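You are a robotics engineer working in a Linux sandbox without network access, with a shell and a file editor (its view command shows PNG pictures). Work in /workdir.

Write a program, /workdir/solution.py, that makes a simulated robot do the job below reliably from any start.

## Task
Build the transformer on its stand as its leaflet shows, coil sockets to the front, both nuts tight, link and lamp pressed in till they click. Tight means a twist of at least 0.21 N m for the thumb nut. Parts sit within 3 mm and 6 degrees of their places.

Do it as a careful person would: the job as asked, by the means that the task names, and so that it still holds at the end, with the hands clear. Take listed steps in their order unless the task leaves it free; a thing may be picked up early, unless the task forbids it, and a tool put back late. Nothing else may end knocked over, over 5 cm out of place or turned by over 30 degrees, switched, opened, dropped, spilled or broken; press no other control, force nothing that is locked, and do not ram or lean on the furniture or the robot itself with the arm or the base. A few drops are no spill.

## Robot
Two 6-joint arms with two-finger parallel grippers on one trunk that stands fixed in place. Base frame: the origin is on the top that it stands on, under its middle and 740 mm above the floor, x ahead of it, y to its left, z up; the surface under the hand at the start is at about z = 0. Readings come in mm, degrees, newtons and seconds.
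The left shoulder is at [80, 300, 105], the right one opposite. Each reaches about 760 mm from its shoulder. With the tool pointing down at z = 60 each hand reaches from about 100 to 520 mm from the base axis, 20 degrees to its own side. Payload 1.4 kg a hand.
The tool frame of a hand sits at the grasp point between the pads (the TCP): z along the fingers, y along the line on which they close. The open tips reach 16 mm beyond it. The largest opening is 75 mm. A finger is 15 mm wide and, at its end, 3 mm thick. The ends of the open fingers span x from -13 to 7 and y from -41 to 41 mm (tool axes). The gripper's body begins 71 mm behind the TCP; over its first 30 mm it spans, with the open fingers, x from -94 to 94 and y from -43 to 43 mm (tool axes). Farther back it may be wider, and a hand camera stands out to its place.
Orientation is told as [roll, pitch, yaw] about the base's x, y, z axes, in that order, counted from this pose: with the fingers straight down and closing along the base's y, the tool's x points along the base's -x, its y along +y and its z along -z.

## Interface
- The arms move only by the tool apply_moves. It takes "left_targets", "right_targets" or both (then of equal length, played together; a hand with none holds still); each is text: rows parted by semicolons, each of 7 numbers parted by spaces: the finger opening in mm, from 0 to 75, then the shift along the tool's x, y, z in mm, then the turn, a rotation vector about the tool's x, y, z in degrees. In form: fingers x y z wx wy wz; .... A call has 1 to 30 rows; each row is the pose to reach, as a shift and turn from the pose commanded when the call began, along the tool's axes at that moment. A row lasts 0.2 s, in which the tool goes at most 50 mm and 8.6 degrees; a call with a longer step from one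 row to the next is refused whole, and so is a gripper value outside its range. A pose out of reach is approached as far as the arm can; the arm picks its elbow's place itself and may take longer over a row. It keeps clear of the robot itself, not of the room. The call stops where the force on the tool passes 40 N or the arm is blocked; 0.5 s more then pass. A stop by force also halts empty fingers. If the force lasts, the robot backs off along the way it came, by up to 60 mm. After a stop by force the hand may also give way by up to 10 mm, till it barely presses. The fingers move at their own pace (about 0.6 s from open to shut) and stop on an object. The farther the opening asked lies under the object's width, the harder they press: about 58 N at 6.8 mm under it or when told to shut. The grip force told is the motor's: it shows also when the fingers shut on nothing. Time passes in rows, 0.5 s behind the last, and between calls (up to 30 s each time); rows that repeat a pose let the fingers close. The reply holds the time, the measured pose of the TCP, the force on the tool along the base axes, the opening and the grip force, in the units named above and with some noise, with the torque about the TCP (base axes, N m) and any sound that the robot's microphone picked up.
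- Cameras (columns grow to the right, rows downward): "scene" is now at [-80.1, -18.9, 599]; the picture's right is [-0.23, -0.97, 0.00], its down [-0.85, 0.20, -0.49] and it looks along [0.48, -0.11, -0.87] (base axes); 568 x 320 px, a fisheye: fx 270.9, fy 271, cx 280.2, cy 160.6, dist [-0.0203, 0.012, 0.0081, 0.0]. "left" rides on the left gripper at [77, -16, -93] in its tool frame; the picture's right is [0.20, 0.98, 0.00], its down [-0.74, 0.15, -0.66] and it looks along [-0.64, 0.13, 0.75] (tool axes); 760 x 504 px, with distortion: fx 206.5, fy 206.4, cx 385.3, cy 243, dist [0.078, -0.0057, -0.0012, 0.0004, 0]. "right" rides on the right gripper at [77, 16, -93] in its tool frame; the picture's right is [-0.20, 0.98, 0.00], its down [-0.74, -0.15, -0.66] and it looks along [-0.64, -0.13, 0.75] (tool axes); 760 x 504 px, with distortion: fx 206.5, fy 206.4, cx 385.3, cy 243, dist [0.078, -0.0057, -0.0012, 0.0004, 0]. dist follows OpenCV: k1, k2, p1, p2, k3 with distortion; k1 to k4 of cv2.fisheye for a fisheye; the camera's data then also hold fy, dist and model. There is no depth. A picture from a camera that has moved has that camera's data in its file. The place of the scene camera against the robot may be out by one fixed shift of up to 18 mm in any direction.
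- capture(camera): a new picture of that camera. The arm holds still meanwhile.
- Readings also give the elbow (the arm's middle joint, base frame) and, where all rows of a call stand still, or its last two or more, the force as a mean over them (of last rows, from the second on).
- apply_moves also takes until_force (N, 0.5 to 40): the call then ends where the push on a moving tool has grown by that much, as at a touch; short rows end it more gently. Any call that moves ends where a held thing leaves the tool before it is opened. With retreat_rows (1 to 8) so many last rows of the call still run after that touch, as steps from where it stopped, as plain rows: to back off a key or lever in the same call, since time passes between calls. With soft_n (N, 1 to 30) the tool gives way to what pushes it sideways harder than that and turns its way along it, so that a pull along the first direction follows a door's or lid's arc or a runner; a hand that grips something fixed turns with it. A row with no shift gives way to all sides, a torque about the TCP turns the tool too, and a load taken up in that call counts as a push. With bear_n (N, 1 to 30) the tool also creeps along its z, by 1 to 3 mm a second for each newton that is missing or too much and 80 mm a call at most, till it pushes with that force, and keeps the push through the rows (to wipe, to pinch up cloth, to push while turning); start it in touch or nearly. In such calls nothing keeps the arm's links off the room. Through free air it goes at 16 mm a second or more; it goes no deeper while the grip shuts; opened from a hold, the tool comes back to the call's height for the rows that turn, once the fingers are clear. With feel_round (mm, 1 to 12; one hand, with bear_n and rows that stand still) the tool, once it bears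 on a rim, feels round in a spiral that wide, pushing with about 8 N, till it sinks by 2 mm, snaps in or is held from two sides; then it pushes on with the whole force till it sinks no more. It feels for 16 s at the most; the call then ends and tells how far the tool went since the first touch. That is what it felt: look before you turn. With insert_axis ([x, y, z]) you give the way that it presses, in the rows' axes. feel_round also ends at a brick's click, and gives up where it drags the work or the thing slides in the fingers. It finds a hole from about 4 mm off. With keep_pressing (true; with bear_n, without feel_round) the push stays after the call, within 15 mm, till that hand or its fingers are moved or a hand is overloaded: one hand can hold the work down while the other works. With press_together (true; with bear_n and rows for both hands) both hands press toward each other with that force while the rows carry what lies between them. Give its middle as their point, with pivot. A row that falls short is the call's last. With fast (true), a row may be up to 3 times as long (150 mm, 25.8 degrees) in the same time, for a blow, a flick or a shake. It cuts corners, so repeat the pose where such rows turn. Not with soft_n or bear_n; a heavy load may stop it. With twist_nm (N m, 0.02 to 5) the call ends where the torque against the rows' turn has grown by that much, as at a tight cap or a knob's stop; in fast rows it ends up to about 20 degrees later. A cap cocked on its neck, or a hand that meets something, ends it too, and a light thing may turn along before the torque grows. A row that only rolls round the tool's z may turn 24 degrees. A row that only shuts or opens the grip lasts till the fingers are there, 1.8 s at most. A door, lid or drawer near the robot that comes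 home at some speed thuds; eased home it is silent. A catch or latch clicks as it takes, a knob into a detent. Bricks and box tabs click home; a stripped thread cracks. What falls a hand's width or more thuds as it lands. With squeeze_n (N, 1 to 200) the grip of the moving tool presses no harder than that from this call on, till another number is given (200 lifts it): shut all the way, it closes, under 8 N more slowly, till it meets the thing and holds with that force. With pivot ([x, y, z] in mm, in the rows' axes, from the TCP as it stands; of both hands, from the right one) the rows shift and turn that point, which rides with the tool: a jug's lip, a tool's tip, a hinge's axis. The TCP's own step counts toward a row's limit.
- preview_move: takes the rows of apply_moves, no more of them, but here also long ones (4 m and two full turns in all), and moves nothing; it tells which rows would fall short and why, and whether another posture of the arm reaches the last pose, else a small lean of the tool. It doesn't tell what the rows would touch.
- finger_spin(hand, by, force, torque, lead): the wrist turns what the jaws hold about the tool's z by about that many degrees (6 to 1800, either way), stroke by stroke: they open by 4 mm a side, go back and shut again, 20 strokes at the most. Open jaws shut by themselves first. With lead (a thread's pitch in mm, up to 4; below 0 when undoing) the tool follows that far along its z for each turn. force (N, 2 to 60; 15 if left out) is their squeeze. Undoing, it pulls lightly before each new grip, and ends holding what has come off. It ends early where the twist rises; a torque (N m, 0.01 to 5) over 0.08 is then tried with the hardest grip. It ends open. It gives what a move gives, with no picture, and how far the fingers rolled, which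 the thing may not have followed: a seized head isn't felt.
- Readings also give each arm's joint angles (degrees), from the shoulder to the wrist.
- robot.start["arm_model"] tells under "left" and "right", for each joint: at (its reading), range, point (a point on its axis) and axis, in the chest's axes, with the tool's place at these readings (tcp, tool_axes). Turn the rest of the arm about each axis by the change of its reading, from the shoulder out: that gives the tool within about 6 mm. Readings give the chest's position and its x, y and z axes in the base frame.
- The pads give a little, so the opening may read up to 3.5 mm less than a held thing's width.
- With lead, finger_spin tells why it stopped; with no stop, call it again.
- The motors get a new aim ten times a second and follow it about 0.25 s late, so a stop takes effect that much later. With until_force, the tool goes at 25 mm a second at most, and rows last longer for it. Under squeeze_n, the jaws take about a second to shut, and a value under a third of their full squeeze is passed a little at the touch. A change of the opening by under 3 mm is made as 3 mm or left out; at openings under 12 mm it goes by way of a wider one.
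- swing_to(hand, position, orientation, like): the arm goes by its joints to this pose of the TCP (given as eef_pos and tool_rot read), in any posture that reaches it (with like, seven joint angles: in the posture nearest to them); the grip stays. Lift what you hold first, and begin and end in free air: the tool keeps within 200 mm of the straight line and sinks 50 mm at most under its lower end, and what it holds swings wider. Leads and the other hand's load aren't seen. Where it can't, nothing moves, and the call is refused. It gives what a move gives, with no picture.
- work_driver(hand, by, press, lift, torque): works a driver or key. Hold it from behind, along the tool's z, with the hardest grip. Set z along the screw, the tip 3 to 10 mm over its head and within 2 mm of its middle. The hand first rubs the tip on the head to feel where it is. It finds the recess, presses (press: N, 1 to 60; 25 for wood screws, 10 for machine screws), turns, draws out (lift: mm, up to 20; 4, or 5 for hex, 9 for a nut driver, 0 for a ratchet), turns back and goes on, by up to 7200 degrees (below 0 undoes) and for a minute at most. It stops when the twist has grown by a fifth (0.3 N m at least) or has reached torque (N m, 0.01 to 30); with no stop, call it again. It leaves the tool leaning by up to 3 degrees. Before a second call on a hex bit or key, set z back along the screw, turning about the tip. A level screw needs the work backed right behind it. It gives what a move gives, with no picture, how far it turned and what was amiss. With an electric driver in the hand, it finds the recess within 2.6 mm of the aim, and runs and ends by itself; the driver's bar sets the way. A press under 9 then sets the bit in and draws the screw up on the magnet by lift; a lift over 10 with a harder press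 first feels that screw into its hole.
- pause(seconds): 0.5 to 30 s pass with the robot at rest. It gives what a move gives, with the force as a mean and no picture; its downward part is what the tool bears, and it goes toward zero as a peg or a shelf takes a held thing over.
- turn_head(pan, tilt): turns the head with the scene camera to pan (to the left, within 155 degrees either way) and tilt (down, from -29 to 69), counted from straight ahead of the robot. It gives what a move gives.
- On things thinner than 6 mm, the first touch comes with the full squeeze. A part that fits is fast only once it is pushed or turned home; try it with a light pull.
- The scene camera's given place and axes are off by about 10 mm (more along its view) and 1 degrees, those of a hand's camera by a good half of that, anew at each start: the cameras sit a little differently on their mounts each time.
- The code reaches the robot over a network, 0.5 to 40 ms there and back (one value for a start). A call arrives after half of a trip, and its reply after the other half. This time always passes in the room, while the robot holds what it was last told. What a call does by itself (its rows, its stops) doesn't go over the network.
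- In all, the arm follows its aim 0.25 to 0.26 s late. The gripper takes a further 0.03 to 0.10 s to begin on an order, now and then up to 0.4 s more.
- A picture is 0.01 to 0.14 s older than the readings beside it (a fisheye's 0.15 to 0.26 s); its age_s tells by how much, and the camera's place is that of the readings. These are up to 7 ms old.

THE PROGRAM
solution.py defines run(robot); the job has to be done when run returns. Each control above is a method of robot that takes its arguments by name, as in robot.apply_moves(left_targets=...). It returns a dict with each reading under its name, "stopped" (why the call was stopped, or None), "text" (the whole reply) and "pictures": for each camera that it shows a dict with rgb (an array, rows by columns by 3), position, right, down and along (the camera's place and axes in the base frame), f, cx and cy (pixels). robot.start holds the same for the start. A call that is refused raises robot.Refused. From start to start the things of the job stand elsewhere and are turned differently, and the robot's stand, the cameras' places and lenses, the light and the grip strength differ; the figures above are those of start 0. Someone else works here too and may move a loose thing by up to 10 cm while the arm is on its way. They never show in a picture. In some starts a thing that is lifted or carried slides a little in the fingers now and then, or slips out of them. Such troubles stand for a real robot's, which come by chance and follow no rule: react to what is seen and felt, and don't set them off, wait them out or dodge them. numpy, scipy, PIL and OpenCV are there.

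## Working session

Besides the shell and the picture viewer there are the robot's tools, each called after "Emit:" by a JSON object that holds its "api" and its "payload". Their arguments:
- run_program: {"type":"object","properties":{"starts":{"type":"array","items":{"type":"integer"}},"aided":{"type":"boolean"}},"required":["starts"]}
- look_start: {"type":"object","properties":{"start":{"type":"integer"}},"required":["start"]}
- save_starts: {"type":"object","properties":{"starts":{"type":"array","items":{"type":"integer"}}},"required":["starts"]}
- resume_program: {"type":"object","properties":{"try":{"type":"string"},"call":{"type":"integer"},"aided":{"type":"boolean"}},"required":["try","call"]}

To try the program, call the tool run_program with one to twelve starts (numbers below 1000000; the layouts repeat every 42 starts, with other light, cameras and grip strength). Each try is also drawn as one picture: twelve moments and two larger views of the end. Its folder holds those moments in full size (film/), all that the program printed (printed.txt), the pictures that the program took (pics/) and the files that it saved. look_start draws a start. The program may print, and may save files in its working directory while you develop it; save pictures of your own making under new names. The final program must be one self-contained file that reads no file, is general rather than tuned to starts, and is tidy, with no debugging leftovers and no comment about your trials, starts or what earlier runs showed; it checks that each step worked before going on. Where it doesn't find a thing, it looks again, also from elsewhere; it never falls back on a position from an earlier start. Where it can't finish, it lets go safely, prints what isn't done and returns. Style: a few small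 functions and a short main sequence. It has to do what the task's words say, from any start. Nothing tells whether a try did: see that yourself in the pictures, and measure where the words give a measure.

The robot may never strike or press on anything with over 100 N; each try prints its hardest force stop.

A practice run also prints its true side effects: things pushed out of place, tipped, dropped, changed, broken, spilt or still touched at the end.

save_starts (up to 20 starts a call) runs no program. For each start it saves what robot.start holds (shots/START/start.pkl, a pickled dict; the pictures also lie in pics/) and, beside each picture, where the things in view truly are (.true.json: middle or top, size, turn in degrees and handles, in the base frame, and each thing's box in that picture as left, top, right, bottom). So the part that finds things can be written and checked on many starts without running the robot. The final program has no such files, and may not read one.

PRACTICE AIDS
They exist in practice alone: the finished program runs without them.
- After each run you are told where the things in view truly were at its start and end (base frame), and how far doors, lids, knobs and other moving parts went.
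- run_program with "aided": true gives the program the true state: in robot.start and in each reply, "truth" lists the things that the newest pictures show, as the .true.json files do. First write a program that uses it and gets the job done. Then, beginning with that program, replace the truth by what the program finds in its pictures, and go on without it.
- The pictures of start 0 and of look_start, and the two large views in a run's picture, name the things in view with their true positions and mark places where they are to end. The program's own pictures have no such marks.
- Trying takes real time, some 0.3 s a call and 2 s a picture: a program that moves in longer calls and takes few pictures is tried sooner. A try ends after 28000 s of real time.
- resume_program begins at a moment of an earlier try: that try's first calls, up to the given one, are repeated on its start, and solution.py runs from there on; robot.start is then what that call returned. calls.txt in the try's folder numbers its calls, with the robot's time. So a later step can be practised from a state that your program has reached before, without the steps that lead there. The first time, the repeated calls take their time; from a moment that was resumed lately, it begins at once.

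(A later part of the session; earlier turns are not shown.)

```bash
cd /workdir; cat src/a_geom.py src/b_shapes.py
```

```text
"""Build the demountable transformer on its stand, guided by the cameras.

Units are mm, degrees, N and s. Poses are 4x4 matrices in a world frame that is tied to the stand.
"""
from collections import namedtuple
from itertools import product

import cv2
import numpy as np
from scipy.optimize import least_squares
from scipy.spatial import ConvexHull
from scipy.spatial.transform import Rotation

inv, norm = np.linalg.inv, np.linalg.norm
X, Y, Z = 0, 1, 2
EYE = np.eye(4)
RNG = np.random.default_rng(0)


class Failed(Exception):
    """A step did not work out."""


# ---------------------------------------------------------------- poses

def pose(position=(0, 0, 0), rotation=np.eye(3)):
    T = np.tile(EYE, np.broadcast_shapes(np.shape(position)[:-1], np.shape(rotation)[:-2]) + (1, 1))
    T[..., :3, :3], T[..., :3, 3] = rotation, position
    return T


def shift(x=0., y=0., z=0.):
    return pose(np.stack(np.broadcast_arrays(x, y, z), -1))


def turn(axis, degrees):
    angle, i, j = np.radians(degrees), (axis + 1) % 3, (axis + 2) % 3
    T = np.tile(EYE, np.shape(angle) + (1, 1))
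    T[..., i, i] = T[..., j, j] = np.cos(angle)
    T[..., j, i], T[..., i, j] = np.sin(angle), -np.sin(angle)
    return T


def twist(v):
    """The pose given by a shift and a rotation vector."""
    v = np.asarray(v, float)
    return pose(v[..., :3], Rotation.from_rotvec(v[..., 3:], degrees=True).as_matrix())


def untwist(T):
    return np.concatenate([T[..., :3, 3], Rotation.from_matrix(T[..., :3, :3]).as_rotvec(degrees=True)], -1)


def apply(T, points):
    return points @ np.swapaxes(T[..., :3, :3], -1, -2) + T[..., None, :3, 3]


def unit(v):
    return v / (norm(v, axis=-1, keepdims=True) + 1e-12)


def apart(A, B):
    """Distance and angle between two poses."""
    d = untwist(inv(A) @ B)
    return norm(d[..., :3], axis=-1), norm(d[..., 3:], axis=-1)


def above(T, height):
    return shift(z=height) @ T


def spread(*sigmas):
    return np.diag(np.square(np.array(sigmas, float)))


# ---------------------------------------------------------------- arm kinematics

DOWN = turn(Y, 180)
SHOULDER = {"right": np.array([60., -300, 105]), "left": np.array([60., 300, 105])}
MAST = np.array([15., 0])
LIMITS = {"right": np.array([[-148, -88, 24, -88, -88, -118], [173, 118, 175, 88, 88, 118.]]),
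          "left": np.array([[-173, -88, 24, -88, -88, -118], [148, 118, 175, 88, 88, 118.]])}
LINKS = [(shift(), Z, 1, 0), (shift(20), Y, 1, 0), (shift(z=264), Y, 1, -90),
         (shift(245, 0, 60), Y, 1, -90), (shift(z=-74), X, -1, 0), (shift(), Z, -1, 0)]
TOOL = shift(-44, 0, -166.3) @ DOWN
MASSES = [(1, (0, 0, 132), 1.47), (2, (122, 0, 54), .98), (3, (20, 0, -55), .47), (4, (0, 0, -20), .4), (5, (-10, 0, -90), .7)]


def link_frames(side, q):
    frames = [pose(SHOULDER[side])]
    for j, (offset, axis, sign, zero) in enumerate(LINKS):
        frames.append(frames[-1] @ offset @ turn(axis, sign * q[..., j] + zero))
    return frames[1:]


def forward(side, q):
    return link_frames(side, q)[-1] @ TOOL


def backward(side, T):
    """Joint angles for tool poses; outside the limits where there are none."""
    wrist = T @ inv(TOOL)
    x, y, z = np.moveaxis(wrist[..., :3, 3] - SHOULDER[side], -1, 0)
    q1 = np.degrees(np.arctan2(y, x))
    M = turn(Z, -q1) @ wrist
    pitch = np.arctan2(M[..., 0, 2], M[..., 2, 2])
    out, up, fore = np.hypot(x, y) - 20 + 74 * np.sin(pitch), z + 74 * np.cos(pitch), np.hypot(245, 60)
    d = np.hypot(out, up)
    q2 = np.arctan2(out, up) - np.arccos(np.clip((264 ** 2 + d * d - fore ** 2) / (2 * 264 * d), -1, 1))
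    q3 = np.pi + np.arctan2(60, 245) - np.arccos(np.clip((264 ** 2 + fore ** 2 - d * d) / (2 * 264 * fore), -1, 1))
    rest = [q2, q3, pitch - q2 - q3 + np.pi, np.arcsin(np.clip(M[..., 1, 2], -1, 1)), -np.arctan2(M[..., 1, 0], M[..., 1, 1])]
    return np.stack([q1] + [np.degrees(a) for a in rest], -1)


def joint_room(side, q):
    """Degrees left before a joint meets its stop or the forearm meets the mast."""
    mast, heading = MAST - SHOULDER[side][:2], np.radians(q[..., 0])
    reach = 20 + 264 * np.sin(np.radians(q[..., 1])) + np.hypot(245, 60) * np.sin(np.radians(q[..., 1] + q[..., 2] - 13.8))
    along, across = mast[X] * np.cos(heading) + mast[Y] * np.sin(heading), mast[Y] * np.cos(heading) - mast[X] * np.sin(heading)
    gap = np.hypot(across, along - np.clip(along, 0, reach))
    return np.minimum(np.minimum(q - LIMITS[side][0], LIMITS[side][1] - q).min(-1), (gap - 70) / 3)


def joint_torques(side, q, loads):
    """Torques (N m) of forces, each given as (link, point on that link, force)."""
    frames, torques = link_frames(side, q), np.zeros(np.shape(q))
    for link, point, force in loads:
        at = apply(frames[link], np.array([point], float))[..., 0, :]
        for j in range(link + 1):
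            axis = LINKS[j][2] * frames[j][..., :3, LINKS[j][1]]
            torques[..., j] += (axis * np.cross(at - frames[j][..., :3, 3], force)).sum(-1) / 1000
    return torques


def own_weight(side, q):
    return joint_torques(side, q, [(link, point, (0, 0, -9.81 * mass)) for link, point, mass in MASSES])


# ---------------------------------------------------------------- shapes

def pm(half):
    return -half, half


def box(xs, ys, zs):
    return np.array([(x, y, z) for x in xs for y in ys for z in zs], float)


def ring(x, y, radius, z, n=16):
    a = np.arange(n) * 2 * np.pi / n
    return np.c_[x + radius * np.cos(a), y + radius * np.sin(a), np.full(n, z)]


def rod(x, y, *radii_at_heights, n=16):
    return np.vstack([ring(x, y, radius, z, n) for radius, z in radii_at_heights])


def skin(corners, step):
    """Points spread over the surface of a convex solid."""
    points = [corners]
    for a, b, c in corners[ConvexHull(corners).simplices]:
        n = int(2 * max(norm(b - a), norm(c - a), norm(c - b)) / step) + 1
        u, v = np.mgrid[:n + 1, :n + 1].reshape(2, -1) / n
        points.append((a + np.outer(u, b - a) + np.outer(v, c - a))[u + v < 1.001])
    points = np.vstack(points)
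    return points[np.unique(np.round(points / step), axis=0, return_index=True)[1]]


class Shape:
    """Convex solids, each (colour, corners[, edge radius]), and the rims of holes in upward faces."""

    def __init__(self, solids, holes=()):
        self.solids = [(s[0], s[1]) for s in solids]
        self.corners = np.vstack([s[1] for s in solids])
        self.middle = (self.corners.min(0) + self.corners.max(0)) / 2
        self.reach = norm(self.corners - self.middle, axis=1).max()
        self.colours = list(dict.fromkeys(s[0] for s in solids))
        self.skins = [skin(s[1], max(3, self.reach / 12)) for s in solids]
        hulls = [ConvexHull(s[1]) for s in solids]
        planes = [np.unique(h.equations.round(5), axis=0) for h in hulls]
        self.planes, self.first = np.vstack(planes), np.cumsum([0] + [len(p) for p in planes[:-1]])
        lines = [(a, b, EYE[Z, :3], EYE[Z, :3], 0) for rim in holes for a, b in zip(rim, np.roll(rim, 1, 0))]
        for hull, solid in zip(hulls, solids):
            normals = hull.equations[:, :3]
            lines += [(*hull.points[np.delete(hull.simplices[f], k)], normals[f], normals[g], sum(solid[2:]))
                      for f, others in enumerate(hull.neighbors) for k, g in enumerate(others)
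                      if g > f and normals[f] @ normals[g] < .9995]
        self.sample_edges(lines)

    def sample_edges(self, lines, step=2.5):
        rows = []
        for a, b, left, right, radius in lines:
            length = norm(b - a)
            n = max(1, round(length / step))
            rows += [np.r_[a + t * (b - a), unit(b - a), left, right, radius, length / n]
                     for t in (np.arange(n) + .5) / n if min(t, 1 - t) * length >= radius]
        rows = np.array(rows)
        P, left, right = rows[:, :3], rows[:, 6:9], rows[:, 9:12]
        filled = sum((self.depth(P + .2 * (u * left + v * right)) < 0) * 1 for u in pm(1) for v in pm(1))
        rows = rows[np.where((left * right).sum(1) < .3, filled % 2 == 1, self.depth(P + .2 * (left + right)) > 0)]
        self.points, self.along, self.left, self.right, self.radius, self.length = np.split(rows, [3, 6, 9, 12, 13], 1)
        self.sharp = abs((self.left * self.right).sum(1) - .875) > .12499

    def depth(self, points):
        """About the distance from the shape, below zero inside it."""
        return np.maximum.reduceat(points @ self.planes[:, :3].T + self.planes[:, 3], self.first, axis=-1).min(-1)

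    def hides(self, eye, points):
        e, p = (v @ self.planes[:, :3].T + self.planes[:, 3] + .15 for v in (eye, points))
        t = e / np.where(e == p, 1e-9, e - p)
        enter = np.maximum.reduceat(np.where(e > 0, np.where(p > 0, 2, t), 0), self.first, axis=1)
        leave = np.minimum.reduceat(np.where((e <= 0) & (p > 0), t, 1), self.first, axis=1)
        return (enter < leave).any(1)

    def outline(self, eye):
        """Indices and places of the edge samples that show from the eye."""
        sight = eye - self.points
        a, b = (self.left * sight).sum(1) > 0, (self.right * sight).sum(1) > 0
        k = np.flatnonzero((a != b) | (a & self.sharp))
        k = k[~self.hides(eye, self.points[k])]
        outward, grazing = self.left[k] + self.right[k], unit(np.cross(self.along[k], sight[k]))
        grazing *= np.sign((grazing * outward).sum(1, keepdims=True))
        return k, self.points[k] + self.radius[k] * (np.where((a != b)[k, None], grazing, unit(outward)) - outward)


PLATE_TOP, POST_Y, POST_TOP, LEG_Y, SOCKET_X, SOCKET_TOP = 15, 76, 133.5, 35, -35, 24
MIRROR = None
PINS = [(MIRROR, rod(0, y, (1, 0), (2, 3), (2, 15), n=8)) for y in pm(9.5)]
STAND = Shape([("green", box(pm(62), pm(95), (0, PLATE_TOP)), 2)]
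              + [("steel", rod(0, y, (4, PLATE_TOP), (4, POST_TOP))) for y in pm(POST_Y)]
              + [("green", box((11.5 * s, 15.5 * s), pm(30), (PLATE_TOP, 20.5)), .7) for s in pm(1)]
              + [("green", box(pm(9.5), (46.5 * s, 50.5 * s), (PLATE_TOP, 20.5)), .7) for s in pm(1)]
              + [("green", box((59 * s, 84.4 * s), (58 * t, 82.6 * t), (0, 1.2))) for s in pm(1) for t in pm(1)])
CORE = Shape([("iron", box(pm(10), pm(45), (0, 20)))] + [("iron", box(pm(10), (25 * s, 45 * s), (0, 70))) for s in pm(1)])
YOKE = Shape([("iron", box(pm(10), pm(45), (0, 20)))])
BAR = Shape([("steel", box(pm(12), pm(90), (10, 12))), (MIRROR, box(pm(12), pm(90), (0, 10)))], [ring(0, y, 4.8, 12) for y in pm(POST_Y)])
NUT = Shape([("brass", rod(0, 0, (15, 0), (15, 15), n=32))], [ring(0, 0, 4.1, 15, 12)])
LINK = Shape([("yellow", box(pm(6), pm(15), (15, 36)), 1.5)] + PINS)
LAMP = Shape([("white", box(pm(8), pm(15), (13.2, 31.5)), 1), ("brass", rod(0, 0, (5.4, 31.5), (5.4, 38), n=12)),
              ("white", rod(0, 0, (4.8, 40.4), (6, 43), (5.8, 45.7), (4.3, 48.2), (1.5, 49.8), n=12))] + PINS)
HOLDER = Shape([("beech", box(pm(22), pm(56), (0, 20)))], [ring(0, a + b, 2.7, 20, 8) for a in pm(31) for b in pm(9.5)])


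def coil_shape(colour):
    return Shape([(colour, box(pm(24), pm(24), (44, 46))), ("copper", box(pm(20.3), pm(20.3), (2, 44))),
                  (colour, box((-45, -24), pm(19), (0, SOCKET_TOP))), (colour, box(pm(24), pm(24), (0, 2)))],
                 [box(pm(10.5), pm(10.5), [46])[[0, 1, 3, 2]]] + [ring(SOCKET_X, y, 2.25, SOCKET_TOP, 8) for y in pm(9.5)])


FINGER = np.vstack([box((-5.5, 6.5), (0, 3), [16]), box((-20, 7.5), (0, 5.5), [0]), box((-90, 8), (0, 22), [-48]), box((-97, 8), (2, 23), [-62])])
PALM = [box((-100, 12), pm(43), (-100, -62)), rod(-44, 0, (33, -100), (33, -130), (45, -150), (45, -200)),
        box((10, 94), pm(33), (-112, -76))]
FINGER_SHAPE = Shape([("iron", FINGER + [0, -1, 0]), ("iron", FINGER + [1, 2, 1])])
FINGER_SKIN = np.vstack([p[(p[:, Z] > -25) == fine] for fine, step in ((True, 3), (False, 7)) for p in [skin(FINGER, step)]])
PALM_SKIN = np.vstack([skin(corners, 11) for corners in PALM])


def hand_points(opening):
    finger = FINGER_SKIN + [0, opening / 2, 0]
    return np.vstack([finger, finger * [1, -1, 1], PALM_SKIN])
```

```bash
cd /workdir; cat src/c_view.py src/d_find.py
```

```text
# ---------------------------------------------------------------- pictures and edge fitting

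def sample(image, uv):
    n = uv.size // 2
    grid = np.pad(np.float32(uv).reshape(n, 2), ((0, 256 - n % 256), (0, 0))).reshape(-1, 256, 2)
    found = cv2.remap(image, grid, None, cv2.INTER_CUBIC, borderMode=cv2.BORDER_REPLICATE)
    return found.reshape(-1, 3)[:n].reshape(uv.shape[:-1] + (3,))


def given_pose(picture):
    return pose(picture["position"], Rotation.from_matrix(np.array([picture[k] for k in ("right", "down", "along")]).T).as_matrix())


class View:
    """A picture, its camera's pose, and what rides in front of that camera as (shape, pose in the camera's frame)."""

    def __init__(self, picture, camera, riders=()):
        self.picture, self.pose, self.riders, self.table = picture, camera, [], None
        self.rgb = cv2.GaussianBlur(picture["rgb"].astype(np.float32), (0, 0), .6)
        self.image = self.rgb @ np.array([[.58, .58, .58], [1.06, -1.06, 0], [.61, .61, -1.22]], np.float32).T
        self.open = np.ones(self.rgb.shape[:2], np.uint8)
        for shape, T in riders:
            self.add_rider(shape, T)

    def add_rider(self, shape, T):
        self.riders.append((shape, T))
        for points in shape.skins:
            uv, seen = self.project(apply(T, points))
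            if seen.any():
                outline = cv2.convexHull(uv.clip(-2000, 2000).astype(np.int32))
                cv2.polylines(cv2.fillConvexPoly(self.open, outline, 0), [outline], True, 0, 7)

    def project(self, points):
        """Pixels of points in the camera's frame, and whether they lie in the picture."""
        x, y, z = np.moveaxis(points, -1, 0)
        p, r = self.picture, np.hypot(x, y) + 1e-9
        d = p["dist"]
        if p["model"] == "fisheye":
            t = np.arctan2(r, z)
            u, v = np.array([x, y]) * t * np.polyval([d[3], d[2], d[1], d[0], 1], t * t) / r
        else:
            x, y = np.array([x, y]) / np.maximum(z, r / 3)
            s = x * x + y * y
            k = np.polyval([d[4], d[1], d[0], 1], s)
            u, v = x * k + 2 * d[2] * x * y + d[3] * (s + 2 * x * x), y * k + d[2] * (s + 2 * y * y) + 2 * d[3] * x * y
        uv = np.stack([p["f"] * u + p["cx"], p["fy"] * v + p["cy"]], -1)
        return uv, (z > .45 * r) & (uv > 4).all(-1) & (uv < np.array(self.rgb.shape[1::-1]) - 5).all(-1)

    def shows(self, points):
        """Pixels of points in the camera's frame, and whether they lie in the picture and beside the riders."""
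        uv, seen = self.project(points)
        seen[seen] = self.open[tuple(uv[seen].astype(int).T[::-1])] > 0
        return uv, seen

    def hidden(self, points, others):
        """Which points (camera frame) lie behind the riders or behind other (shape, world pose) pairs."""
        hidden = np.zeros(len(points), bool)
        for shape, T in self.riders + [(shape, inv(self.pose) @ T) for shape, T in others]:
            near = ~hidden & (norm(np.cross(unit(points), apply(T, shape.middle[None])), axis=1) < shape.reach)
            if near.any():
                hidden[near] = shape.hides(inv(T)[:3, 3], apply(inv(T), points[near]))
        return hidden

    def clearness(self, points, others):
        """How well the picture shows points on the bench, from 0 to 1."""
        local = apply(inv(self.pose), points)
        return (self.shows(local)[1] & ~self.hidden(local, others)) * np.minimum(1, 200 ** 2 * self.pose[Z, 3] / norm(local, axis=1) ** 3)

    def edges(self, shape, T, others):
        """The edge samples in sight: points on the shape, pixels, directions across the edge, weights."""
        M = inv(self.pose) @ T
        k, points = shape.outline(inv(M)[:3, 3])
        uv, seen = self.project(apply(M, points))
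        seen[seen] = ~self.hidden(apply(M, points[seen]), others)
        k, points, uv = k[seen], points[seen], uv[seen]
        along = self.project(apply(M, points + shape.along[k] * shape.length[k]))[0] - uv
        return points, uv, unit(along)[:, ::-1] * [-1, 1], np.minimum(norm(along, axis=1) / 3, 1)

    def nearest_edges(self, uv, across, reach):
        """How far off the nearest clear edge in the picture lies, and how clear it is."""
        steps, n = np.arange(-reach - 1, reach + 1.01, .5), np.arange(len(uv))
        beside = np.arange(-1, 2)[:, None] * (across[:, None, None, ::-1] * [-1, 1])
        profile = sample(self.image, uv[:, None, None] + steps[:, None, None] * across[:, None, None] + beside).mean(2)
        slope = norm(profile[:, 2:] - profile[:, :-2], axis=2)
        inner = slope[:, 1:-1]
        score = (inner >= slope[:, :-2]) * (inner > slope[:, 2:]) * inner / (inner + 20) * np.exp(-.5 * (steps[2:-2] / (.6 * reach)) ** 2)
        i = score.argmax(1)
        a, b, c = slope[n, i], slope[n, i + 1], slope[n, i + 2]
        offset = steps[i + 2] + .25 * (a - c) / np.minimum(a - 2 * b + c, -1e-6)
        return np.clip(offset, -reach, reach), (score[n, i] > 0) * b * b / (b * b + 100)


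def sightings(views, group, T, others):
    """(view, points in the group's frame, pixels, across, weights) for a rigid group of (shape, pose) at pose T."""
    for view in views:
        found = [view.edges(shape, T @ G, [(s, T @ H) for s, H in group if H is not G] + list(others)) for shape, G in group]
        points = np.vstack([apply(G, f[0]) for (_, G), f in zip(group, found)])
        if len(points) > 5:
            yield (view, points, *(np.concatenate([f[i] for f in found]) for i in (1, 2, 3)))


class Fit:
    """A group's pose, drawn from a guess onto the edges in the pictures; share is the part of its outline that was found."""

    def __init__(self, views, group, guess, prior, covariance, others=(), reaches=(5, 3, 2, 2)):
        self.pose, self.share, self.support, self.information = guess, 0., 0., np.zeros((6, 6))
        for reach in reaches:
            seen = list(sightings(views, group, self.pose, others))
            if seen:
                self.step(seen, reach, prior, inv(covariance))

    def step(self, seen, reach, prior, stiffness):
        nudges, rows = self.pose @ twist(np.eye(6) * .05), []
        for view, points, uv, across, weights in seen:
            offset, clear = view.nearest_edges(uv, across, reach)
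            moved = view.project(apply(inv(view.pose) @ nudges, points))[0] - uv
            rows.append(np.c_[(moved * across).sum(-1).T / .05, -offset, clear * weights, weights])
        J, (miss, clear, weights) = np.vstack(rows)[:, :6], np.vstack(rows)[:, 6:].T
        change, off = np.zeros(6), untwist(inv(prior) @ self.pose)
        for i in range(6):
            w = clear / (1 + ((miss + J @ change) / max(.4, reach * .5 * .7 ** i)) ** 2) ** 2
            self.information = J.T @ (J * w[:, None])
            change = -np.linalg.solve(self.information + stiffness, J.T @ (w * miss) + stiffness @ off)
        self.pose = self.pose @ twist(change)
        self.support = (clear * (abs(miss + J @ change) < .8)).sum()
        self.share = self.support / weights.sum()


def promising(view, group, centre, covariance, others, count, samples):
    """Of many random poses about the centre, those that lay the outline best on edges."""
    for _, points, uv, across, weights in sightings([view], group, centre, others):
        k = slice(None, None, 1 + len(points) // 400)
        poses = centre @ twist(RNG.multivariate_normal(np.zeros(6), covariance, samples))
        pixels = view.project(apply(inv(view.pose) @ poses, points[k]))[0]
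        doubt = np.median(norm(pixels - uv[k], axis=-1))
        if doubt > 1.5:
            gap = min(3., doubt / 8 + .7)
            soft = cv2.GaussianBlur(view.image, (0, 0), gap)
            slope = norm(sample(soft, pixels + gap * across[k]) - sample(soft, pixels - gap * across[k]), axis=-1)
            return list(poses[np.argsort(-(slope / (slope + 25)) @ weights[k])[:count]])
    return []


def align(view, group, prior, covariance, others=(), rounds=1):
    """Fit a group whose pose is known only roughly. Further rounds try out what the best fit leaves loose."""
    fits, centre, doubt = [Fit([view], group, prior, prior, covariance, others)], prior, covariance
    for _ in range(rounds):
        guesses = promising(view, group, centre, doubt, others, 1 + rounds, 200 + 300 * rounds ** 2)
        fits += [Fit([view], group, guess, prior, covariance, others, (12, 8, 5, 3, 2, 2)[3 - rounds:]) for guess in guesses]
        best = max(fits, key=lambda fit: fit.share)
        centre, doubt = best.pose, inv(best.information / (8 * best.support + 1) + inv(covariance))
    return max(fits, key=lambda fit: fit.share)


# ---------------------------------------------------------------- finding things by colour and outline

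# Mean and spread of brightness, red against green and blue against green: logarithms, relative to the bench top.
COLOURS = {"bench": (-.08, -.003, .012, .2, .024, .04), "side bench": (0, -.11, .21, .2, .022, .03),
           "iron": (-.95, -.035, .06, .27, .05, .08), "green": (-.7, -.22, .11, .25, .04, .05),
           "steel": (.05, -.06, .14, .35, .025, .035), "white": (.2, -.065, .145, .3, .026, .036),
           "red": (-.9, 1.05, 0, .3, .25, .17), "blue": (-.75, -.42, .72, .3, .15, .18),
           "copper": (-1.05, .65, -.55, .25, .13, .2), "brass": (-.55, .15, -.62, .28, .05, .16),
           "yellow": (-.35, .17, -1.25, .25, .05, .3), "beech": (-.22, .155, -.18, .25, .04, .06)}
UPRIGHT, UPSIDE_DOWN = [shift()], [turn(Y, 180)]
ON_FACE, ON_END = [turn(Y, 90), turn(Y, -90)], [turn(X, 90), turn(X, -90)]
SURE = .35


def bench_colour(view):
    """The colour of the bench top, the commonest brownish one in front of the robot."""
    grid = np.mgrid[120:480:6, -300:300:6, :1].reshape(3, -1).T
    uv, seen = view.shows(apply(inv(view.pose), grid))
    r, g, b = sample(view.rgb, uv[seen]).T
    brown = (r > 1.25 * b) & (r > 1.03 * g) & (r < 1.35 * g)
    return np.median([r[brown], g[brown], b[brown]], 1)


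def colour_misfits(view, uv):
    rgb = sample(view.rgb, uv).clip(0)
    logs, glare = np.log((rgb + 8) / (view.table + 8)), ((rgb.min(-1, keepdims=True) - 145) / 70).clip(0, 1)
    features = np.stack([logs.mean(-1), logs[..., 0] - logs[..., 1], logs[..., 2] - logs[..., 1]], -1)
    features = np.float32(features + glare * (COLOURS["white"][:3] - features))
    return {name: 3 * np.log1p((((features - np.float32(c[:3])) / np.float32(c[3:])) ** 2).sum(-1) / 3) for name, c in COLOURS.items()}


def colour_scores(view, uv, colours):
    """From -1 to 1: how much the pixels look like each of the colours."""
    misfit = colour_misfits(view, uv)
    ground, best = np.minimum(misfit["bench"], misfit["side bench"]), np.min(list(misfit.values()), 0)
    return np.stack([0 * best if c is MIRROR else np.minimum((ground - misfit[c]) / 1.5, 1.5 - (misfit[c] - best) / 2).clip(-1, 1)
                     for c in colours], -1)


def likeness(views, shape, T, others):
    """How well the colours in the pictures agree with a shape at pose T, and the share of it in sight."""
    painted = [(shape.colours.index(c), skin) for (c, _), skin in zip(shape.solids, shape.skins) if c is not MIRROR]
    points = np.vstack([skin + .8 * unit(skin.mean(0) - skin) for _, skin in painted])
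    colour = np.concatenate([[c] * len(skin) for c, skin in painted])
    sums, counts, total = np.zeros(len(shape.colours)), np.zeros(len(shape.colours)), 1e-9
    for view in views:
        M = inv(view.pose) @ T
        eye = inv(M)[:3, 3]
        k = np.flatnonzero(~shape.hides(eye, points + 2 * unit(eye - points)))
        uv, seen = view.shows(apply(M, points[k]))
        seen[seen] = ~view.hidden(apply(M, points[k[seen]]), others)
        total, k = total + len(k), k[seen]
        if len(k):
            np.add.at(sums, colour[k], colour_scores(view, uv[seen], shape.colours)[np.arange(len(k)), colour[k]])
            np.add.at(counts, colour[k], 1)
    worst = (sums / (counts + 1e-9))[counts > 5].min(initial=1)
    return sums.sum() / (counts.sum() + 1e-9) * np.clip(worst + 1.2, .2, 1), counts.sum() / total


def standing_out(views, shape, T, others):
    """The share of the top round a resting shape that differs from it in colour."""
    corners = apply(T, shape.corners)
    outline = cv2.convexHull(np.float32(corners[:, None, :2] + ring(0, 0, 9, 0)[:, :2]).reshape(-1, 2))[:, 0]
    around = np.vstack([np.linspace(a, b, int(norm(b - a) / 4) + 1) for a, b in zip(outline, np.roll(outline, 1, 0))])
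    alike = [[False]]
    for view in views:
        local = apply(inv(view.pose), np.c_[around, np.full(len(around), corners[:, Z].min())])
        uv, seen = view.shows(local)
        alike.append(colour_scores(view, uv[seen & ~view.hidden(local, others + [(shape, T)])], shape.colours[:1])[:, 0] > .5)
    return 1 - np.concatenate(alike).mean()


def rating(views, shape, fit, others):
    agreement, in_sight = likeness(views, shape, fit.pose, others)
    return fit.share * agreement * min(1, in_sight / .4) * standing_out(views, shape, fit.pose, others) ** 2


class Chart:
    """A level grid over the bench on which pictures and shapes are projected."""

    def __init__(self, centre, half, step, height):
        n = np.int32(np.broadcast_to(half, 2) / step)
        self.origin, self.step, self.height = centre[:2] - n * step, step, height
        self.points = np.moveaxis(np.mgrid[:2 * n[0] + 1, :2 * n[1] + 1, :1][..., 0], 0, -1) * step + np.r_[self.origin, height]

    def draw(self, image, eye, corners, value):
        sight = corners - eye
        cast = eye + sight * ((eye[Z] - self.height) / np.maximum(-sight[:, Z], 5))[:, None]
        cv2.fillConvexPoly(image, cv2.convexHull(np.int32((cast[:, 1::-1] - self.origin[::-1]) / self.step * 8)), value, shift=3)

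    def covered(self, view, things):
        mask = np.zeros(self.points.shape[:2], np.uint8)
        for shape, T in things:
            for _, corners in shape.solids:
                self.draw(mask, view.pose[:3, 3], apply(T, corners), 1)
        return cv2.dilate(mask, np.ones((3, 3))) > 0

    def scores(self, view, colours, others):
        """Colour scores, zero where the view is blocked or known things account for it."""
        uv, seen = view.shows(apply(inv(view.pose), self.points))
        scores = colour_scores(view, uv, colours) * seen[..., None]
        for shape, T in others:
            mask = self.covered(view, [(shape, T)])
            if mask.any():
                theirs = colour_scores(view, uv[mask], shape.colours).max(-1, keepdims=True)
                scores[mask] = (scores[mask] - theirs.clip(0)).clip(0) * (theirs < 0)
                seen &= ~mask | (scores.max(-1) > 0)
        return scores.astype(np.float32), seen

    def stencil(self, eye, shape, T):
        """One layer for each of the shape's colours, with a negative border."""
        labels = np.zeros(self.points.shape[:2], np.uint8)
        for colour, corners in sorted(shape.solids, key=lambda s: -norm(apply(T, s[1]).mean(0) - eye)):
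            self.draw(labels, eye, apply(T, corners), shape.colours.index(colour) + 1)
        layers = np.float32(labels[..., None] == np.arange(1, len(shape.colours) + 1))
        return np.dstack([layers, -np.float32((cv2.dilate(labels, np.ones((5, 5))) > 0) & (labels == 0))])


def resting(shape, rest, floor=0.):
    """The shape in that attitude, centred over the origin and standing on the floor."""
    corners = apply(rest, shape.corners)
    return shift(*-(corners.min(0) + corners.max(0))[:2] / 2, floor - corners[:, Z].min()) @ rest


def blobs(views, shape, rest, others, centre, half, ground):
    """The likeliest places of a shape, by its colours as seen from straight above."""
    step = max(2.5, shape.reach / 20)
    chart = Chart(centre, half, step, apply(rest, shape.solids[0][1])[:, Z].max())
    total, weight = 0, 1e-7
    for view in views:
        scores, seen = chart.scores(view, shape.colours, others)
        near = (seen * view.pose[Z, 3] / norm(chart.points - view.pose[:3, 3], axis=-1) ** 3)[..., None]
        total, weight = total + near * scores, weight + near
    small = Chart(np.zeros(2), shape.reach + 3 * step, step, chart.height)
    stencils = [small.stencil(np.array([0, 0, 1e5]), shape, turn(Z, yaw) @ rest) for yaw in range(0, 360, 10)]
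    n = len(small.points) // 2
    scores = np.pad(with_border(total / weight * (ground.ravel()[cells_of(chart.points)] == 0)[..., None]), ((n, n), (n, n), (0, 0)))
    heat = np.max([cv2.matchTemplate(scores, s, cv2.TM_CCORR) / s.clip(0).sum() for s in stencils], 0)
    peaks = np.argwhere((heat >= cv2.dilate(heat, np.ones((n | 1, n | 1)))) & (heat > max(.03, .3 * heat.max())))
    return [chart.points[i, j] for i, j in sorted(peaks, key=lambda p: -heat[tuple(p)])[:8]]


def with_border(scores):
    """Adds the layer that meets a stencil's border."""
    return np.float32(np.dstack([scores, scores[..., 0].clip(0)]))


def best_views(views, point, others, count=3):
    around = point + box(pm(15), pm(15), (0, 10))

    def worth(view):
        local = apply(inv(view.pose), around)
        return (view.shows(local)[1] & ~view.hidden(local, others)).mean() * view.pose[Z, 3] / norm(local[0]) ** 2
    return [view for view in sorted(views, key=worth, reverse=True)[:count] if worth(view) > 0]


def match(views, shape, rest, others, spot, yaws):
    """The best poses of a resting shape near a spot, by the colours under its stencil."""
    step, slack = max(1.5, shape.reach / 30), 12
    half = 1.5 * shape.reach + 5 * step
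    inner, outer = Chart(spot, half, step, spot[Z]), Chart(spot, half + slack * step, step, spot[Z])
    poses = shift(*spot[:2]) @ turn(Z, yaws) @ rest
    total = 0
    for view in views:
        scores = with_border(outer.scores(view, shape.colours, others)[0])
        total += np.array([cv2.matchTemplate(scores, inner.stencil(view.pose[:3, 3], shape, T), cv2.TM_CCORR) for T in poses])
    best, found = total.max((1, 2)), []
    for k in np.argsort(-best):
        if best[k] > max(0, .75 * best.max()) and all(abs((yaws[k] - yaws[j] + 180) % 360 - 180) > 40 for j, _ in found):
            cell = np.array(np.unravel_index(total[k].argmax(), total[k].shape))
            found.append((k, shift(*outer.origin - inner.origin + cell * step) @ poses[k]))
    return [T for _, T in found[:4]]


def level_spread(T, slide, spin, rise=1., lean=.7):
    """Covariance, in its own frame, of a thing that may slide and spin on a level top."""
    R = np.kron(np.eye(2), T[:3, :3])
    return R.T @ spread(slide, slide, rise, lean, lean, spin) @ R


def search(views, shape, rests, others, centre, half, ground, yaws=np.arange(0, 360, 6), rise=1., lean=.7):
    """(rating, pose) of the best match of a shape in the area, away from the raised parts of the ground."""
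    best = 0., None
    for rest in rests:
        for spot in blobs(views, shape, rest, others, centre, half, ground):
            near = best_views(views, spot, others)
            for guess in match(near, shape, rest, others, spot, yaws) if near and best[0] < SURE else []:
                fit = Fit(near, [(shape, EYE)], guess, guess, level_spread(guess, 8, 10, rise, lean), others, (8, 5, 3, 2, 2))
                if (ground.ravel()[cells_of(apply(fit.pose, np.vstack(shape.skins)))] > 0).mean() < .25:
                    best = max(best, (rating(near, shape, fit, others), fit.pose), key=lambda b: b[0])
    return best


def onto_green(view, stand, covariance):
    """The camera pose, within the given doubt, that lays the stand's plate best on the green in the picture."""
    pixels = np.moveaxis(np.mgrid[:view.rgb.shape[0], :view.rgb.shape[1]][::-1], 0, -1)
    green = colour_scores(view, pixels, ["green"] * 3) * view.open[..., None]
    grid = np.mgrid[-84:85:7, -119:120:7, :1].reshape(3, -1).T + [0, 0, PLATE_TOP]
    depth = STAND.depth(grid - [0, 0, 1])
    points, sign = apply(stand, grid[abs(depth - 6) > 6]), np.where(depth < 0, 1, -1)[abs(depth - 6) > 6]
    mean, doubt = np.zeros(6), 2 * covariance
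    for _ in range(10):
        tries = RNG.multivariate_normal(mean, doubt, 400)
        uv, seen = view.project(apply(inv(view.pose @ twist(tries)), points))
        score = (sample(np.float32(green), uv)[..., 0] * seen) @ sign - (tries @ inv(covariance) * tries).sum(1)
        best = tries[np.argsort(-score)[:40]]
        mean, doubt = best.mean(0), .8 * np.cov(best.T) + .2 * doubt
    return view.pose @ twist(mean)
```

```bash
cd /workdir; cat src/e_terrain.py src/f_arm.py src/g_things.py
```

```text
# ---------------------------------------------------------------- obstacles

MAP_ORIGIN, MAP_SIZE = np.array([-250, -900]), (1050, 1800)


def cells_of(points):
    i, j = (np.int32(points[..., k] - MAP_ORIGIN[k] + .5).clip(0, MAP_SIZE[k] - 1) for k in (X, Y))
    return i * MAP_SIZE[Y] + j


def disc(width):
    return cv2.getStructuringElement(cv2.MORPH_ELLIPSE, (int(width) | 1,) * 2)


def raised(ground, solids):
    """A copy of a height map with convex solids standing on it."""
    top = ground.copy()
    for corners in sorted(solids, key=lambda c: c[:, Z].max()):
        outline = cv2.convexHull(np.int32((corners[:, 1::-1] - MAP_ORIGIN[::-1]) * 8))
        cv2.fillConvexPoly(top, outline, float(corners[:, Z].max()), shift=3)
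    return np.maximum(top, ground)


def robot_ground(bases):
    """Heights of the robot's own arm bases and mast, given where each arm's base frame truly lies."""
    solids = [apply(base, corners + SHOULDER[side] * [1, 1, 0]) for side, base in bases.items()
              for corners in (box(pm(33), pm(97), (0, 8)), rod(0, 0, (44, 0), (44, 170)))]
    solids += [apply(bases["right"], corners) for corners in (rod(30, 0, (48, 0), (48, 25)), rod(*MAST, (40, 0), (40, 600)))]
    return raised(np.zeros(MAP_SIZE, np.float32), solids)


def clutter(views, things):
    """Maps of the places where the pictures show something unknown, and of those where they show the bare bench."""
    chart = Chart(MAP_ORIGIN + np.array(MAP_SIZE) / 2, np.array(MAP_SIZE) / 2, 2.5, 1)
    bare, seen = 0, 0
    for view in views:
        uv, shown = view.shows(apply(inv(view.pose), chart.points))
        shown &= ~chart.covered(view, things) & (norm(chart.points - view.pose[:3, 3], axis=-1) < 3 * view.pose[Z, 3])
        bench = np.zeros(shown.shape, np.uint8)
        bench[shown] = colour_scores(view, uv[shown], ["iron", "white", "green", "red", "blue", "beech"]).max(-1) < 0
        bare, seen = bare + np.int32(cv2.morphologyEx(bench, cv2.MORPH_OPEN, disc(3))), seen + shown
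    return [cv2.resize(np.uint8(m), MAP_SIZE[::-1], interpolation=cv2.INTER_NEAREST) for m in ((seen > 0) & (bare <= seen / 4), bare > seen / 2)]


def boards(cluttered, bare, stand):
    """Heights of the big things. Whatever isn't bare bench behind the stand is taken for a board that leans back."""
    behind = np.arange(MAP_SIZE[X])[:, None] + MAP_ORIGIN[X] - stand[X, 3]
    solid = cv2.morphologyEx(cluttered | ((bare == 0) & (behind > 195)), cv2.MORPH_CLOSE, disc(7))
    flat = cv2.morphologyEx(solid * (behind <= 150), cv2.MORPH_OPEN, np.ones((80, 80)))
    leaning = cv2.morphologyEx(solid * (behind > 150), cv2.MORPH_OPEN, np.ones((41, 61)))
    return np.float32(flat * 40 + (np.cumsum(leaning, 0) * 2.8).clip(0, 280))


class Terrain:
    """Height maps of the obstacles, grown by a few margins, each with a penalty for breaking it."""
    MARGINS = (1.5, .8, 1000), (4, 1.2, 30), (9, 6, 8), (18, 15, 2)

    def __init__(self, ground, things, litter):
        self.top = raised(ground, [apply(T, corners) for shape, T in things for _, corners in shape.solids])
        self.layers = [(np.float32(litter).ravel() * 16, 20)]
        for wide, high, cost in self.MARGINS:
            grown = cv2.dilate(self.top, disc(2 * wide))
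            self.layers.append(((grown + np.where(grown > 2, high, 1)).ravel(), cost))

    def penalty(self, points):
        """For each set of points, the sum of the penalties that it earns."""
        cells = cells_of(points)
        return sum(cost * (points[..., Z] < heights[cells]).any(-1) for heights, cost in self.layers)


# ---------------------------------------------------------------- an arm and its camera

class Calibration:
    """Where the hand truly is for given joint readings, learned from pictures of the stand.

    Its numbers: the base's displacement (6), joint offsets (6), the camera's displacement on its mount (6), sag (6).
    """
    MEAN = np.r_[np.zeros(18), 0, .05, .05, .5, .5, 0]
    SIGMA = np.r_[20, 20, 5, .8, .8, 1.5, .6, .6, .6, 2.5, 2.5, 2.5, 5.5, 5.5, 5.5, .5, .5, .5, .001, .05, .1, .25, .25, .001]
    NOISE = spread(.3, .3, .3, .08, .08, .08)

    def __init__(self, side, mount):
        self.side, self.given_mount, self.sightings = side, mount, []
        self.numbers, self.covariance = self.MEAN, spread(*self.SIGMA)

    def base(self, numbers):
        return pose(SHOULDER[self.side]) @ twist(numbers[:6]) @ pose(-SHOULDER[self.side])

    def bend(self, q, numbers):
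        return numbers[6:12] + numbers[18:] * own_weight(self.side, q)

    def mount(self):
        return self.given_mount @ twist(self.numbers[12:18])

    def tool(self, q, numbers=None):
        numbers = self.numbers if numbers is None else numbers
        return self.base(numbers) @ forward(self.side, q + self.bend(q, numbers))

    def camera(self, q, numbers=None):
        numbers = self.numbers if numbers is None else numbers
        return self.tool(q, numbers) @ self.given_mount @ twist(numbers[12:18])

    def joints(self, T):
        q = backward(self.side, inv(self.base(self.numbers)) @ T)
        return q - self.bend(q - self.bend(q, self.numbers), self.numbers)

    def doubt(self, q):
        """Covariance of the camera's pose."""
        back = inv(self.camera(q))
        J = np.stack([untwist(back @ self.camera(q, self.numbers + step)) / .01 for step in .01 * np.eye(24)], -1)
        return J @ self.covariance @ np.swapaxes(J, -1, -2) + self.NOISE

    def learn(self, q, camera, information):
        weight = np.linalg.cholesky(inv(inv(information + 1e-4 * np.eye(6)) + self.NOISE)).T
        self.sightings.append((q, inv(camera), weight))
        qs, backs, weights = (np.array(column) for column in zip(*self.sightings))

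        def misses(numbers):
            miss = (weights @ untwist(backs @ self.camera(qs, numbers))[..., None]).ravel()
            return np.r_[miss / (1 + (miss / 3) ** 2) ** .25, (numbers - self.MEAN) / self.SIGMA]
        solved = least_squares(misses, self.numbers, x_scale=self.SIGMA, max_nfev=12)
        self.numbers, self.covariance = solved.x, inv(solved.jac.T @ solved.jac)


FRICTION_LAG = np.array([.2, .4, .33, .25, .28, .27])
GEAR_PLAY = np.array([.14, 0, 0, 0, 0, 0])
SOFTNESS = np.array([.68, .68, .68, 5.7, 5.7, 5.7])
OPEN = 75.
PALM_SHAPE = Shape([("iron", box((-100, 12), pm(62), (-100, -60)))])


class Arm:
    """Moves by joint angles. The joints trail their command, so it leads them by their friction, their load and a learned sag."""

    def __init__(self, robot, side):
        self.robot, self.side = robot, side
        self.q, self.way, self.sag, self.fix = np.zeros(6), np.zeros(6), np.zeros(6), EYE
        self.opening, self.held, self.grip, self.plan = OPEN, None, None, None
        self.load, self.lever, self.clicked = 0., np.zeros(3), False
        self.read(robot.start)
        self.aim, self.command = self.q, forward(side, self.q)
        self.model = Calibration(side, inv(self.command) @ given_pose(robot.start["pictures"][side]))

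    def read(self, reply):
        rotation = Rotation.from_euler("xyz", reply[self.side + "_tool_rot"], degrees=True).as_matrix()
        self.measured = pose(reply[self.side + "_eef_pos"], rotation) @ DOWN
        motors = backward(self.side, self.measured)
        self.q = np.where(abs(motors - self.q) > 1, motors - GEAR_PLAY * self.way, self.q.clip(motors - GEAR_PLAY, motors + GEAR_PLAY))
        self.width, self.reply = reply[self.side + "_width"], reply
        self.clicked = self.clicked or "snap" in reply.get("text", "").partition("heard")[2]
        note("text", reply.get("text", ""))

    def tool(self):
        return self.fix @ self.model.tool(self.q)

    def joints(self, T):
        return self.model.joints(inv(self.fix) @ T)

    def lead(self, q):
        bearing = SOFTNESS * joint_torques(self.side, q, [(5, apply(TOOL, self.lever[None])[0], (0, 0, self.load))])
        return self.sag + (FRICTION_LAG + GEAR_PLAY) * self.way + bearing

    def send(self, aims, **options):
        """Command these poses of the motors' tool frame, with more between them where a step is too long for a row."""
        rows = []
        for a, b in zip([self.command, *aims], aims):
            far, turned = apart(a, b)
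            rows += list(a @ twist(np.linspace(0, untwist(inv(a) @ b), int(max(far / 48, turned / 8.4)) + 2)[1:]))
        for part in np.array_split(rows, -(-len(rows) // 30)):
            text = ";".join(" ".join(f"{v:.3f}" for v in (self.opening, *row)) for row in untwist(inv(self.command) @ part))
            self.read(self.robot.apply_moves(**{self.side + "_targets": text}, **options))
            self.command = self.measured if self.reply["stopped"] else part[-1]
            if self.reply["stopped"] or "as far as the arm can" in self.reply["text"]:
                self.way, self.aim, self.sag = np.zeros(6), self.q, np.zeros(6)
                raise Failed(f"the {self.side} arm was stopped: {self.reply['stopped'] or 'out of reach'}")

    def go(self, path, free=True, fade=False, **options):
        """Run through joint angles, a row each. In free air, what is left of the error is learned."""
        moving = np.ptp(np.vstack([self.aim, path]), axis=0) > .04
        rows = []
        for q in path:
            self.way, self.aim = moving * np.where(abs(q - self.aim) > .004, np.sign(q - self.aim), self.way), q
            self.sag = self.sag * (1 - .1 * fade)
            rows.append(q + self.lead(q))
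        self.send(forward(self.side, np.array(rows)), **options)
        note("move", self, path[-1], rows[-1], options)
        if free:
            self.sag, self.aim = self.sag + .8 * (self.aim - self.q), self.q

    def fingers(self, opening, squeeze=200):
        self.opening = opening
        self.send(self.command[None], squeeze_n=squeeze)
        note("move", self, self.aim, self.aim, {})

    def bear(self, load):
        """Change, by and by, the upward force that the hand is to exert."""
        before, self.load = self.lead(self.aim) + self.aim, load
        after = self.lead(self.aim) + self.aim
        self.send(forward(self.side, np.linspace(before, after, int(abs(after - before).max() / 2) + 2)[1:]))

    def line(self, goal, step=6.):
        """Rows along the straight way to a tool pose."""
        start = self.fix @ self.model.tool(self.aim)
        far, turned = apart(start, goal)
        shares = np.linspace(0, 1, int(max(far / step, turned / 4)) + 2)[1:]
        return self.joints(start @ twist(np.outer(shares, untwist(inv(start) @ goal))))

    def settle(self, goal, play=1., points=np.array([[0, 0, 10.]])):
        """Steer onto a tool pose until these points of the tool's frame are within play of their places."""
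        for k in range(10):
            self.go(self.line(goal))
            miss = apply(self.tool(), points) - apply(goal, points)
            if norm(miss * [1, 1, .5], axis=1).max() < play * (1 + k / 10):
                break
            if k and norm(miss, axis=1).max() > 6:
                raise Failed(f"something is in the {self.side} hand's way")
        note("settle", k, miss.ravel())

    def rise(self, height):
        """Go straight up, as far as the joints let it."""
        path = self.line(above(self.tool(), height), 8)
        path = path[np.cumprod(joint_room(self.side, path) > min(1.5, joint_room(self.side, self.aim) - .1)) > 0]
        if len(path):
            self.go(path)

    def holds(self):
        return -4.5 < self.width - self.plan.hold.width < 3

    def paced(self, corners, speed=30.):
        """Rows along straight lines in joint space, which start and end gently."""
        fine = np.vstack([np.linspace(a, b, 20, endpoint=False) for a, b in zip([self.aim] + list(corners), corners)] + [corners[-1]])
        tools = forward(self.side, fine)
        far, turned = apart(tools[:-1], tools[1:])
        length = np.r_[0, np.cumsum(np.maximum(far / speed, np.maximum(turned, abs(np.diff(fine, axis=0)).max(1)) / 6) + 1e-9)]
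        n = int(length[-1]) + 3
        steps = np.minimum(np.minimum(np.arange(1, n + 1), np.arange(n, 0, -1)), 2.5)
        at = np.cumsum(steps) / steps.sum() * length[-1]
        return np.stack([np.interp(at, length, column) for column in fine.T], 1)

    def camera(self):
        return self.tool() @ self.model.mount()

    def capture(self):
        view = View(self.robot.capture(camera=self.side)["pictures"][self.side], self.camera(), self.riders())
        view.joints = self.q
        return view

    def locate(self, view, fixed, others, doubt, rounds):
        """Tell from the fixed things in a picture where the camera was. Returns whether that worked."""
        fit = align(view, [(shape, inv(view.pose) @ T) for shape, T in fixed], view.pose, doubt, others, rounds)
        view.fit = fit
        if fit.share < (.54 if rounds == 3 else .42) or fit.support < 60 * rounds:
            return False
        view.pose = view.pose @ inv(fit.pose) @ view.pose
        if not self.held:
            self.model.learn(view.joints, view.pose, fit.information / 2)
        self.fix = view.pose @ inv(self.model.camera(view.joints))
        return True

    def calibrate(self, views, stand):
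        """Go over the first pictures again, now that all of them tell roughly where each was taken."""
        for _ in range(2):
            for view in views:
                view.pose = self.model.camera(view.joints)
            self.model.sightings = []
            views = [view for view in views if self.locate(view, [(STAND, stand)], [], spread(5, 5, 5, 1, 1, 1), 2)]
        for view in views:
            view.pose = self.model.camera(view.joints)
        self.fix = EYE
        return views

    def riders(self):
        hand = inv(self.model.mount())
        return [(FINGER_SHAPE, hand @ np.diag([1, s, 1, 1]) @ shift(y=self.width / 2)) for s in pm(1)] + [(PALM_SHAPE, hand)]

    def see_grip(self, view):
        """Measure how the held thing lies in the fingers."""
        tool, shape = view.pose @ inv(self.model.mount()), self.held.shape
        fit = align(view, [(shape, inv(self.grip))], tool, spread(1.2, .6, 1.2, 1, 2, 1))
        if fit.share < .5:
            slid = align(view, [(shape, inv(self.grip))], tool, spread(5, .6, 5, 1, 9, 1), rounds=3)
            fit = slid if slid.share > fit.share + .05 else fit
        before = self.grip
        if fit.share > .3:
            self.grip = self.grip @ inv(fit.pose) @ tool
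        note("grip", round(fit.share, 2), untwist(inv(self.grip) @ before))
        view.add_rider(shape, inv(view.pose) @ tool @ inv(self.grip))

    def body(self):
        points = hand_points(self.width if self.held else self.opening)
        return np.vstack([points, apply(inv(self.grip), np.vstack(self.held.shape.skins))]) if self.held else points

    def route(self, goal, terrain):
        """The corners of a clear way to the goal: straight if it can be, else over raised postures."""
        body, routes, best = self.body()[::2], [[goal]], (np.inf, None)
        for tries in (60, 200, 400):
            for _ in range(tries):
                rise = RNG.uniform(0, 90, 2) * RNG.integers(2, size=2)
                ends = self.model.joints(above(self.model.tool(np.array([self.aim, goal])), rise))
                lift = RNG.normal([0, -1, 0, 0, 0, 0], [.2, .3, .5, .5, .1, .1], (2, 6)) * RNG.uniform(0, 35, (2, 1))
                high = np.clip(np.linspace(*ends, 101)[[RNG.integers(30), -1 - RNG.integers(30)]] + lift, *LIMITS[self.side] + [[6], [-6]])
                if joint_room(self.side, ends).min() > 1.5:
                    routes.append([ends[0], *high, ends[1], goal])
            for length, corners in sorted(((abs(np.diff([self.aim] + r, axis=0)).max(1).sum(), r) for r in routes), key=lambda r: r[0]):
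                if length / 8 < best[0]:
                    points = apply(self.model.tool(self.paced(corners, 9.)), body)
                    penalty = terrain.penalty(points) + 3 * (points[..., Z].min(1) < 50)
                    penalty[np.cumprod(penalty >= 1000) > 0] = 100
                    best = min(best, (length / 8 + penalty.sum() + 1e4 * (penalty.max() >= 1000), corners), key=lambda b: b[0])
            if best[0] < 1e4:
                return best[1]
        raise Failed(f"the {self.side} arm has no clear way")

    def travel(self, goal, terrain):
        corners = self.route(goal, terrain)
        self.go(np.vstack([self.paced(corners), goal]), fade=True)
        self.fix = EYE


# ---------------------------------------------------------------- the things of the job

PAD = np.array([(x, 0, z) for x in np.arange(-19.5, 7) for z in np.arange(-19.5, 16) if x > .9 * z - 20])


class Hold:
    """Grips (tool poses on a shape) for pinches given as (centre, closing axis); the slighter a grip, the more it costs."""

    def __init__(self, shape, rests, width, pinches, clearance=10, cost=0):
        self.width, self.opening, self.hand = width, width + clearance, np.float32(hand_points(width + clearance))
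        across = {X: turn(Z, 90), Y: EYE, Z: turn(X, 90)}
        ways = turn(Y, np.arange(0, 360, 7.5))[:, None, None] @ turn(Z, [[0], [180]]) @ shift(z=-np.array([0, 4, 8, 10.5, 12.5, 14.5, 17]))
        grips = np.vstack([shift(*centre) @ across[axis] @ ways.reshape(-1, 4, 4) for centre, axis in pinches])
        near = hand_points(width + 4)[::2]
        grips = grips[[shape.depth(apply(T, near)).min() > .9 for T in grips]]
        touch = np.array([shape.depth(apply(T, PAD + [0, width / 2 - .8, 0])) < 0 for T in grips])
        centres = touch @ PAD / (touch.sum(1, keepdims=True) + 1e-9)
        firm = (touch * norm(PAD - centres[:, None], axis=-1)).sum(1) ** (1 / 3)
        lever = abs(apply(grips, centres[:, None])[:, 0] - shape.middle)[:, Y] * abs(grips[:, X, Y])
        clear = np.any([apply(rest @ grips, near[::2])[..., Z].min(1) > .8 for rest in rests], 0)
        keep = clear & (firm > .42 * firm.max())
        self.grips, self.costs = grips[keep], (cost + 25 * (1 - firm / firm.max()) + (lever / 8) ** 2)[keep]


class Thing:
    """A part goes to its place on its mate; it comes down over the last entry mm and must fit at span mm to either side.

    Its rests are the attitudes in which it can be found, the usual one first. It looks the same after each of its turns.
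    """

    def __init__(self, name, shape, rests=UPRIGHT, mate=None, place=EYE, entry=0., span=0., holds=(), turns=(0, 180), mass=0.):
        self.name, self.shape, self.mate, self.place, self.entry, self.span = name, shape, mate, place, entry, span
        self.rests, self.turns, self.mass = [above(resting(shape, rest), rest[Z, 3]) for rest in rests], turn(Z, turns), mass
        self.holds = [Hold(shape, [rest @ T for rest in self.rests for T in self.turns[:2]], *hold) for hold in holds]
        self.pose, self.last_seen, self.seated = None, None, False

    def target(self):
        return (self.mate.pose if self.mate.seated else self.mate.target()) @ self.place


def parts_list(stand):
    """The parts in the order of the leaflet."""
    core = Thing("core", CORE, UPRIGHT + ON_FACE[:1], stand, shift(z=15.5), 5.5, 30, [(20, [((0, LEG_Y, 60), Y), ((0, 0, 10), X)])], mass=.55)
    red, blue = (Thing(colour + " coil", coil_shape(colour), UPRIGHT + ON_END + ON_FACE[:1] + UPSIDE_DOWN, core, shift(0, y, 20), 50, 14, [(48, [((0, 0, 42), X), ((0, 0, 42), Y)])], [0], .22)
                 for colour, y in (("red", LEG_Y), ("blue", -LEG_Y)))
    yoke = Thing("yoke", YOKE, UPRIGHT, stand, shift(z=85.5), 0, 20, [(20, [((0, 0, 10), X)])], mass=.27)
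    bar = Thing("clamp bar", BAR, UPRIGHT, stand, shift(z=105.5), 28.5, POST_Y, [(24, [((0, y, 6), X) for y in (0, 30, 55)])], mass=.13)
    nuts = [Thing(side + " nut", NUT, UPRIGHT, stand, shift(0, y, 117.5), 16.5, 0, [(30, [((0, 0, 7.5), Y)])], range(0, 360, 15), .05)
            for side, y in (("left", POST_Y), ("right", -POST_Y))]
    link = Thing("link", LINK, ON_FACE[:1] + [shift(z=5.5)], red, shift(SOCKET_X, 0, SOCKET_TOP - 15), 15, 9.5,
                 [(30, [((0, 0, 26), Y)]), (30, [((0, 0, 26), Y)], 6, 15), (21, [((5, y, 25.5), Z) for y in (-10, -4, -2, 0, 2, 4, 10)], 8, 15)])
    lamp = Thing("lamp", LAMP, ON_FACE[:1], blue, shift(SOCKET_X, 0, SOCKET_TOP - 13.2), 13.2, 9.5,
                 [(30, [((0, 0, 22.5), Y)]), (30, [((0, 0, 22.5), Y)], 6, 15), (18.3, [((6, y, 22.35), Z) for y in (-13, -10, 10, 13)], 8, 15)])
    return [core, red, blue, yoke, bar, *nuts, link, lamp]
```

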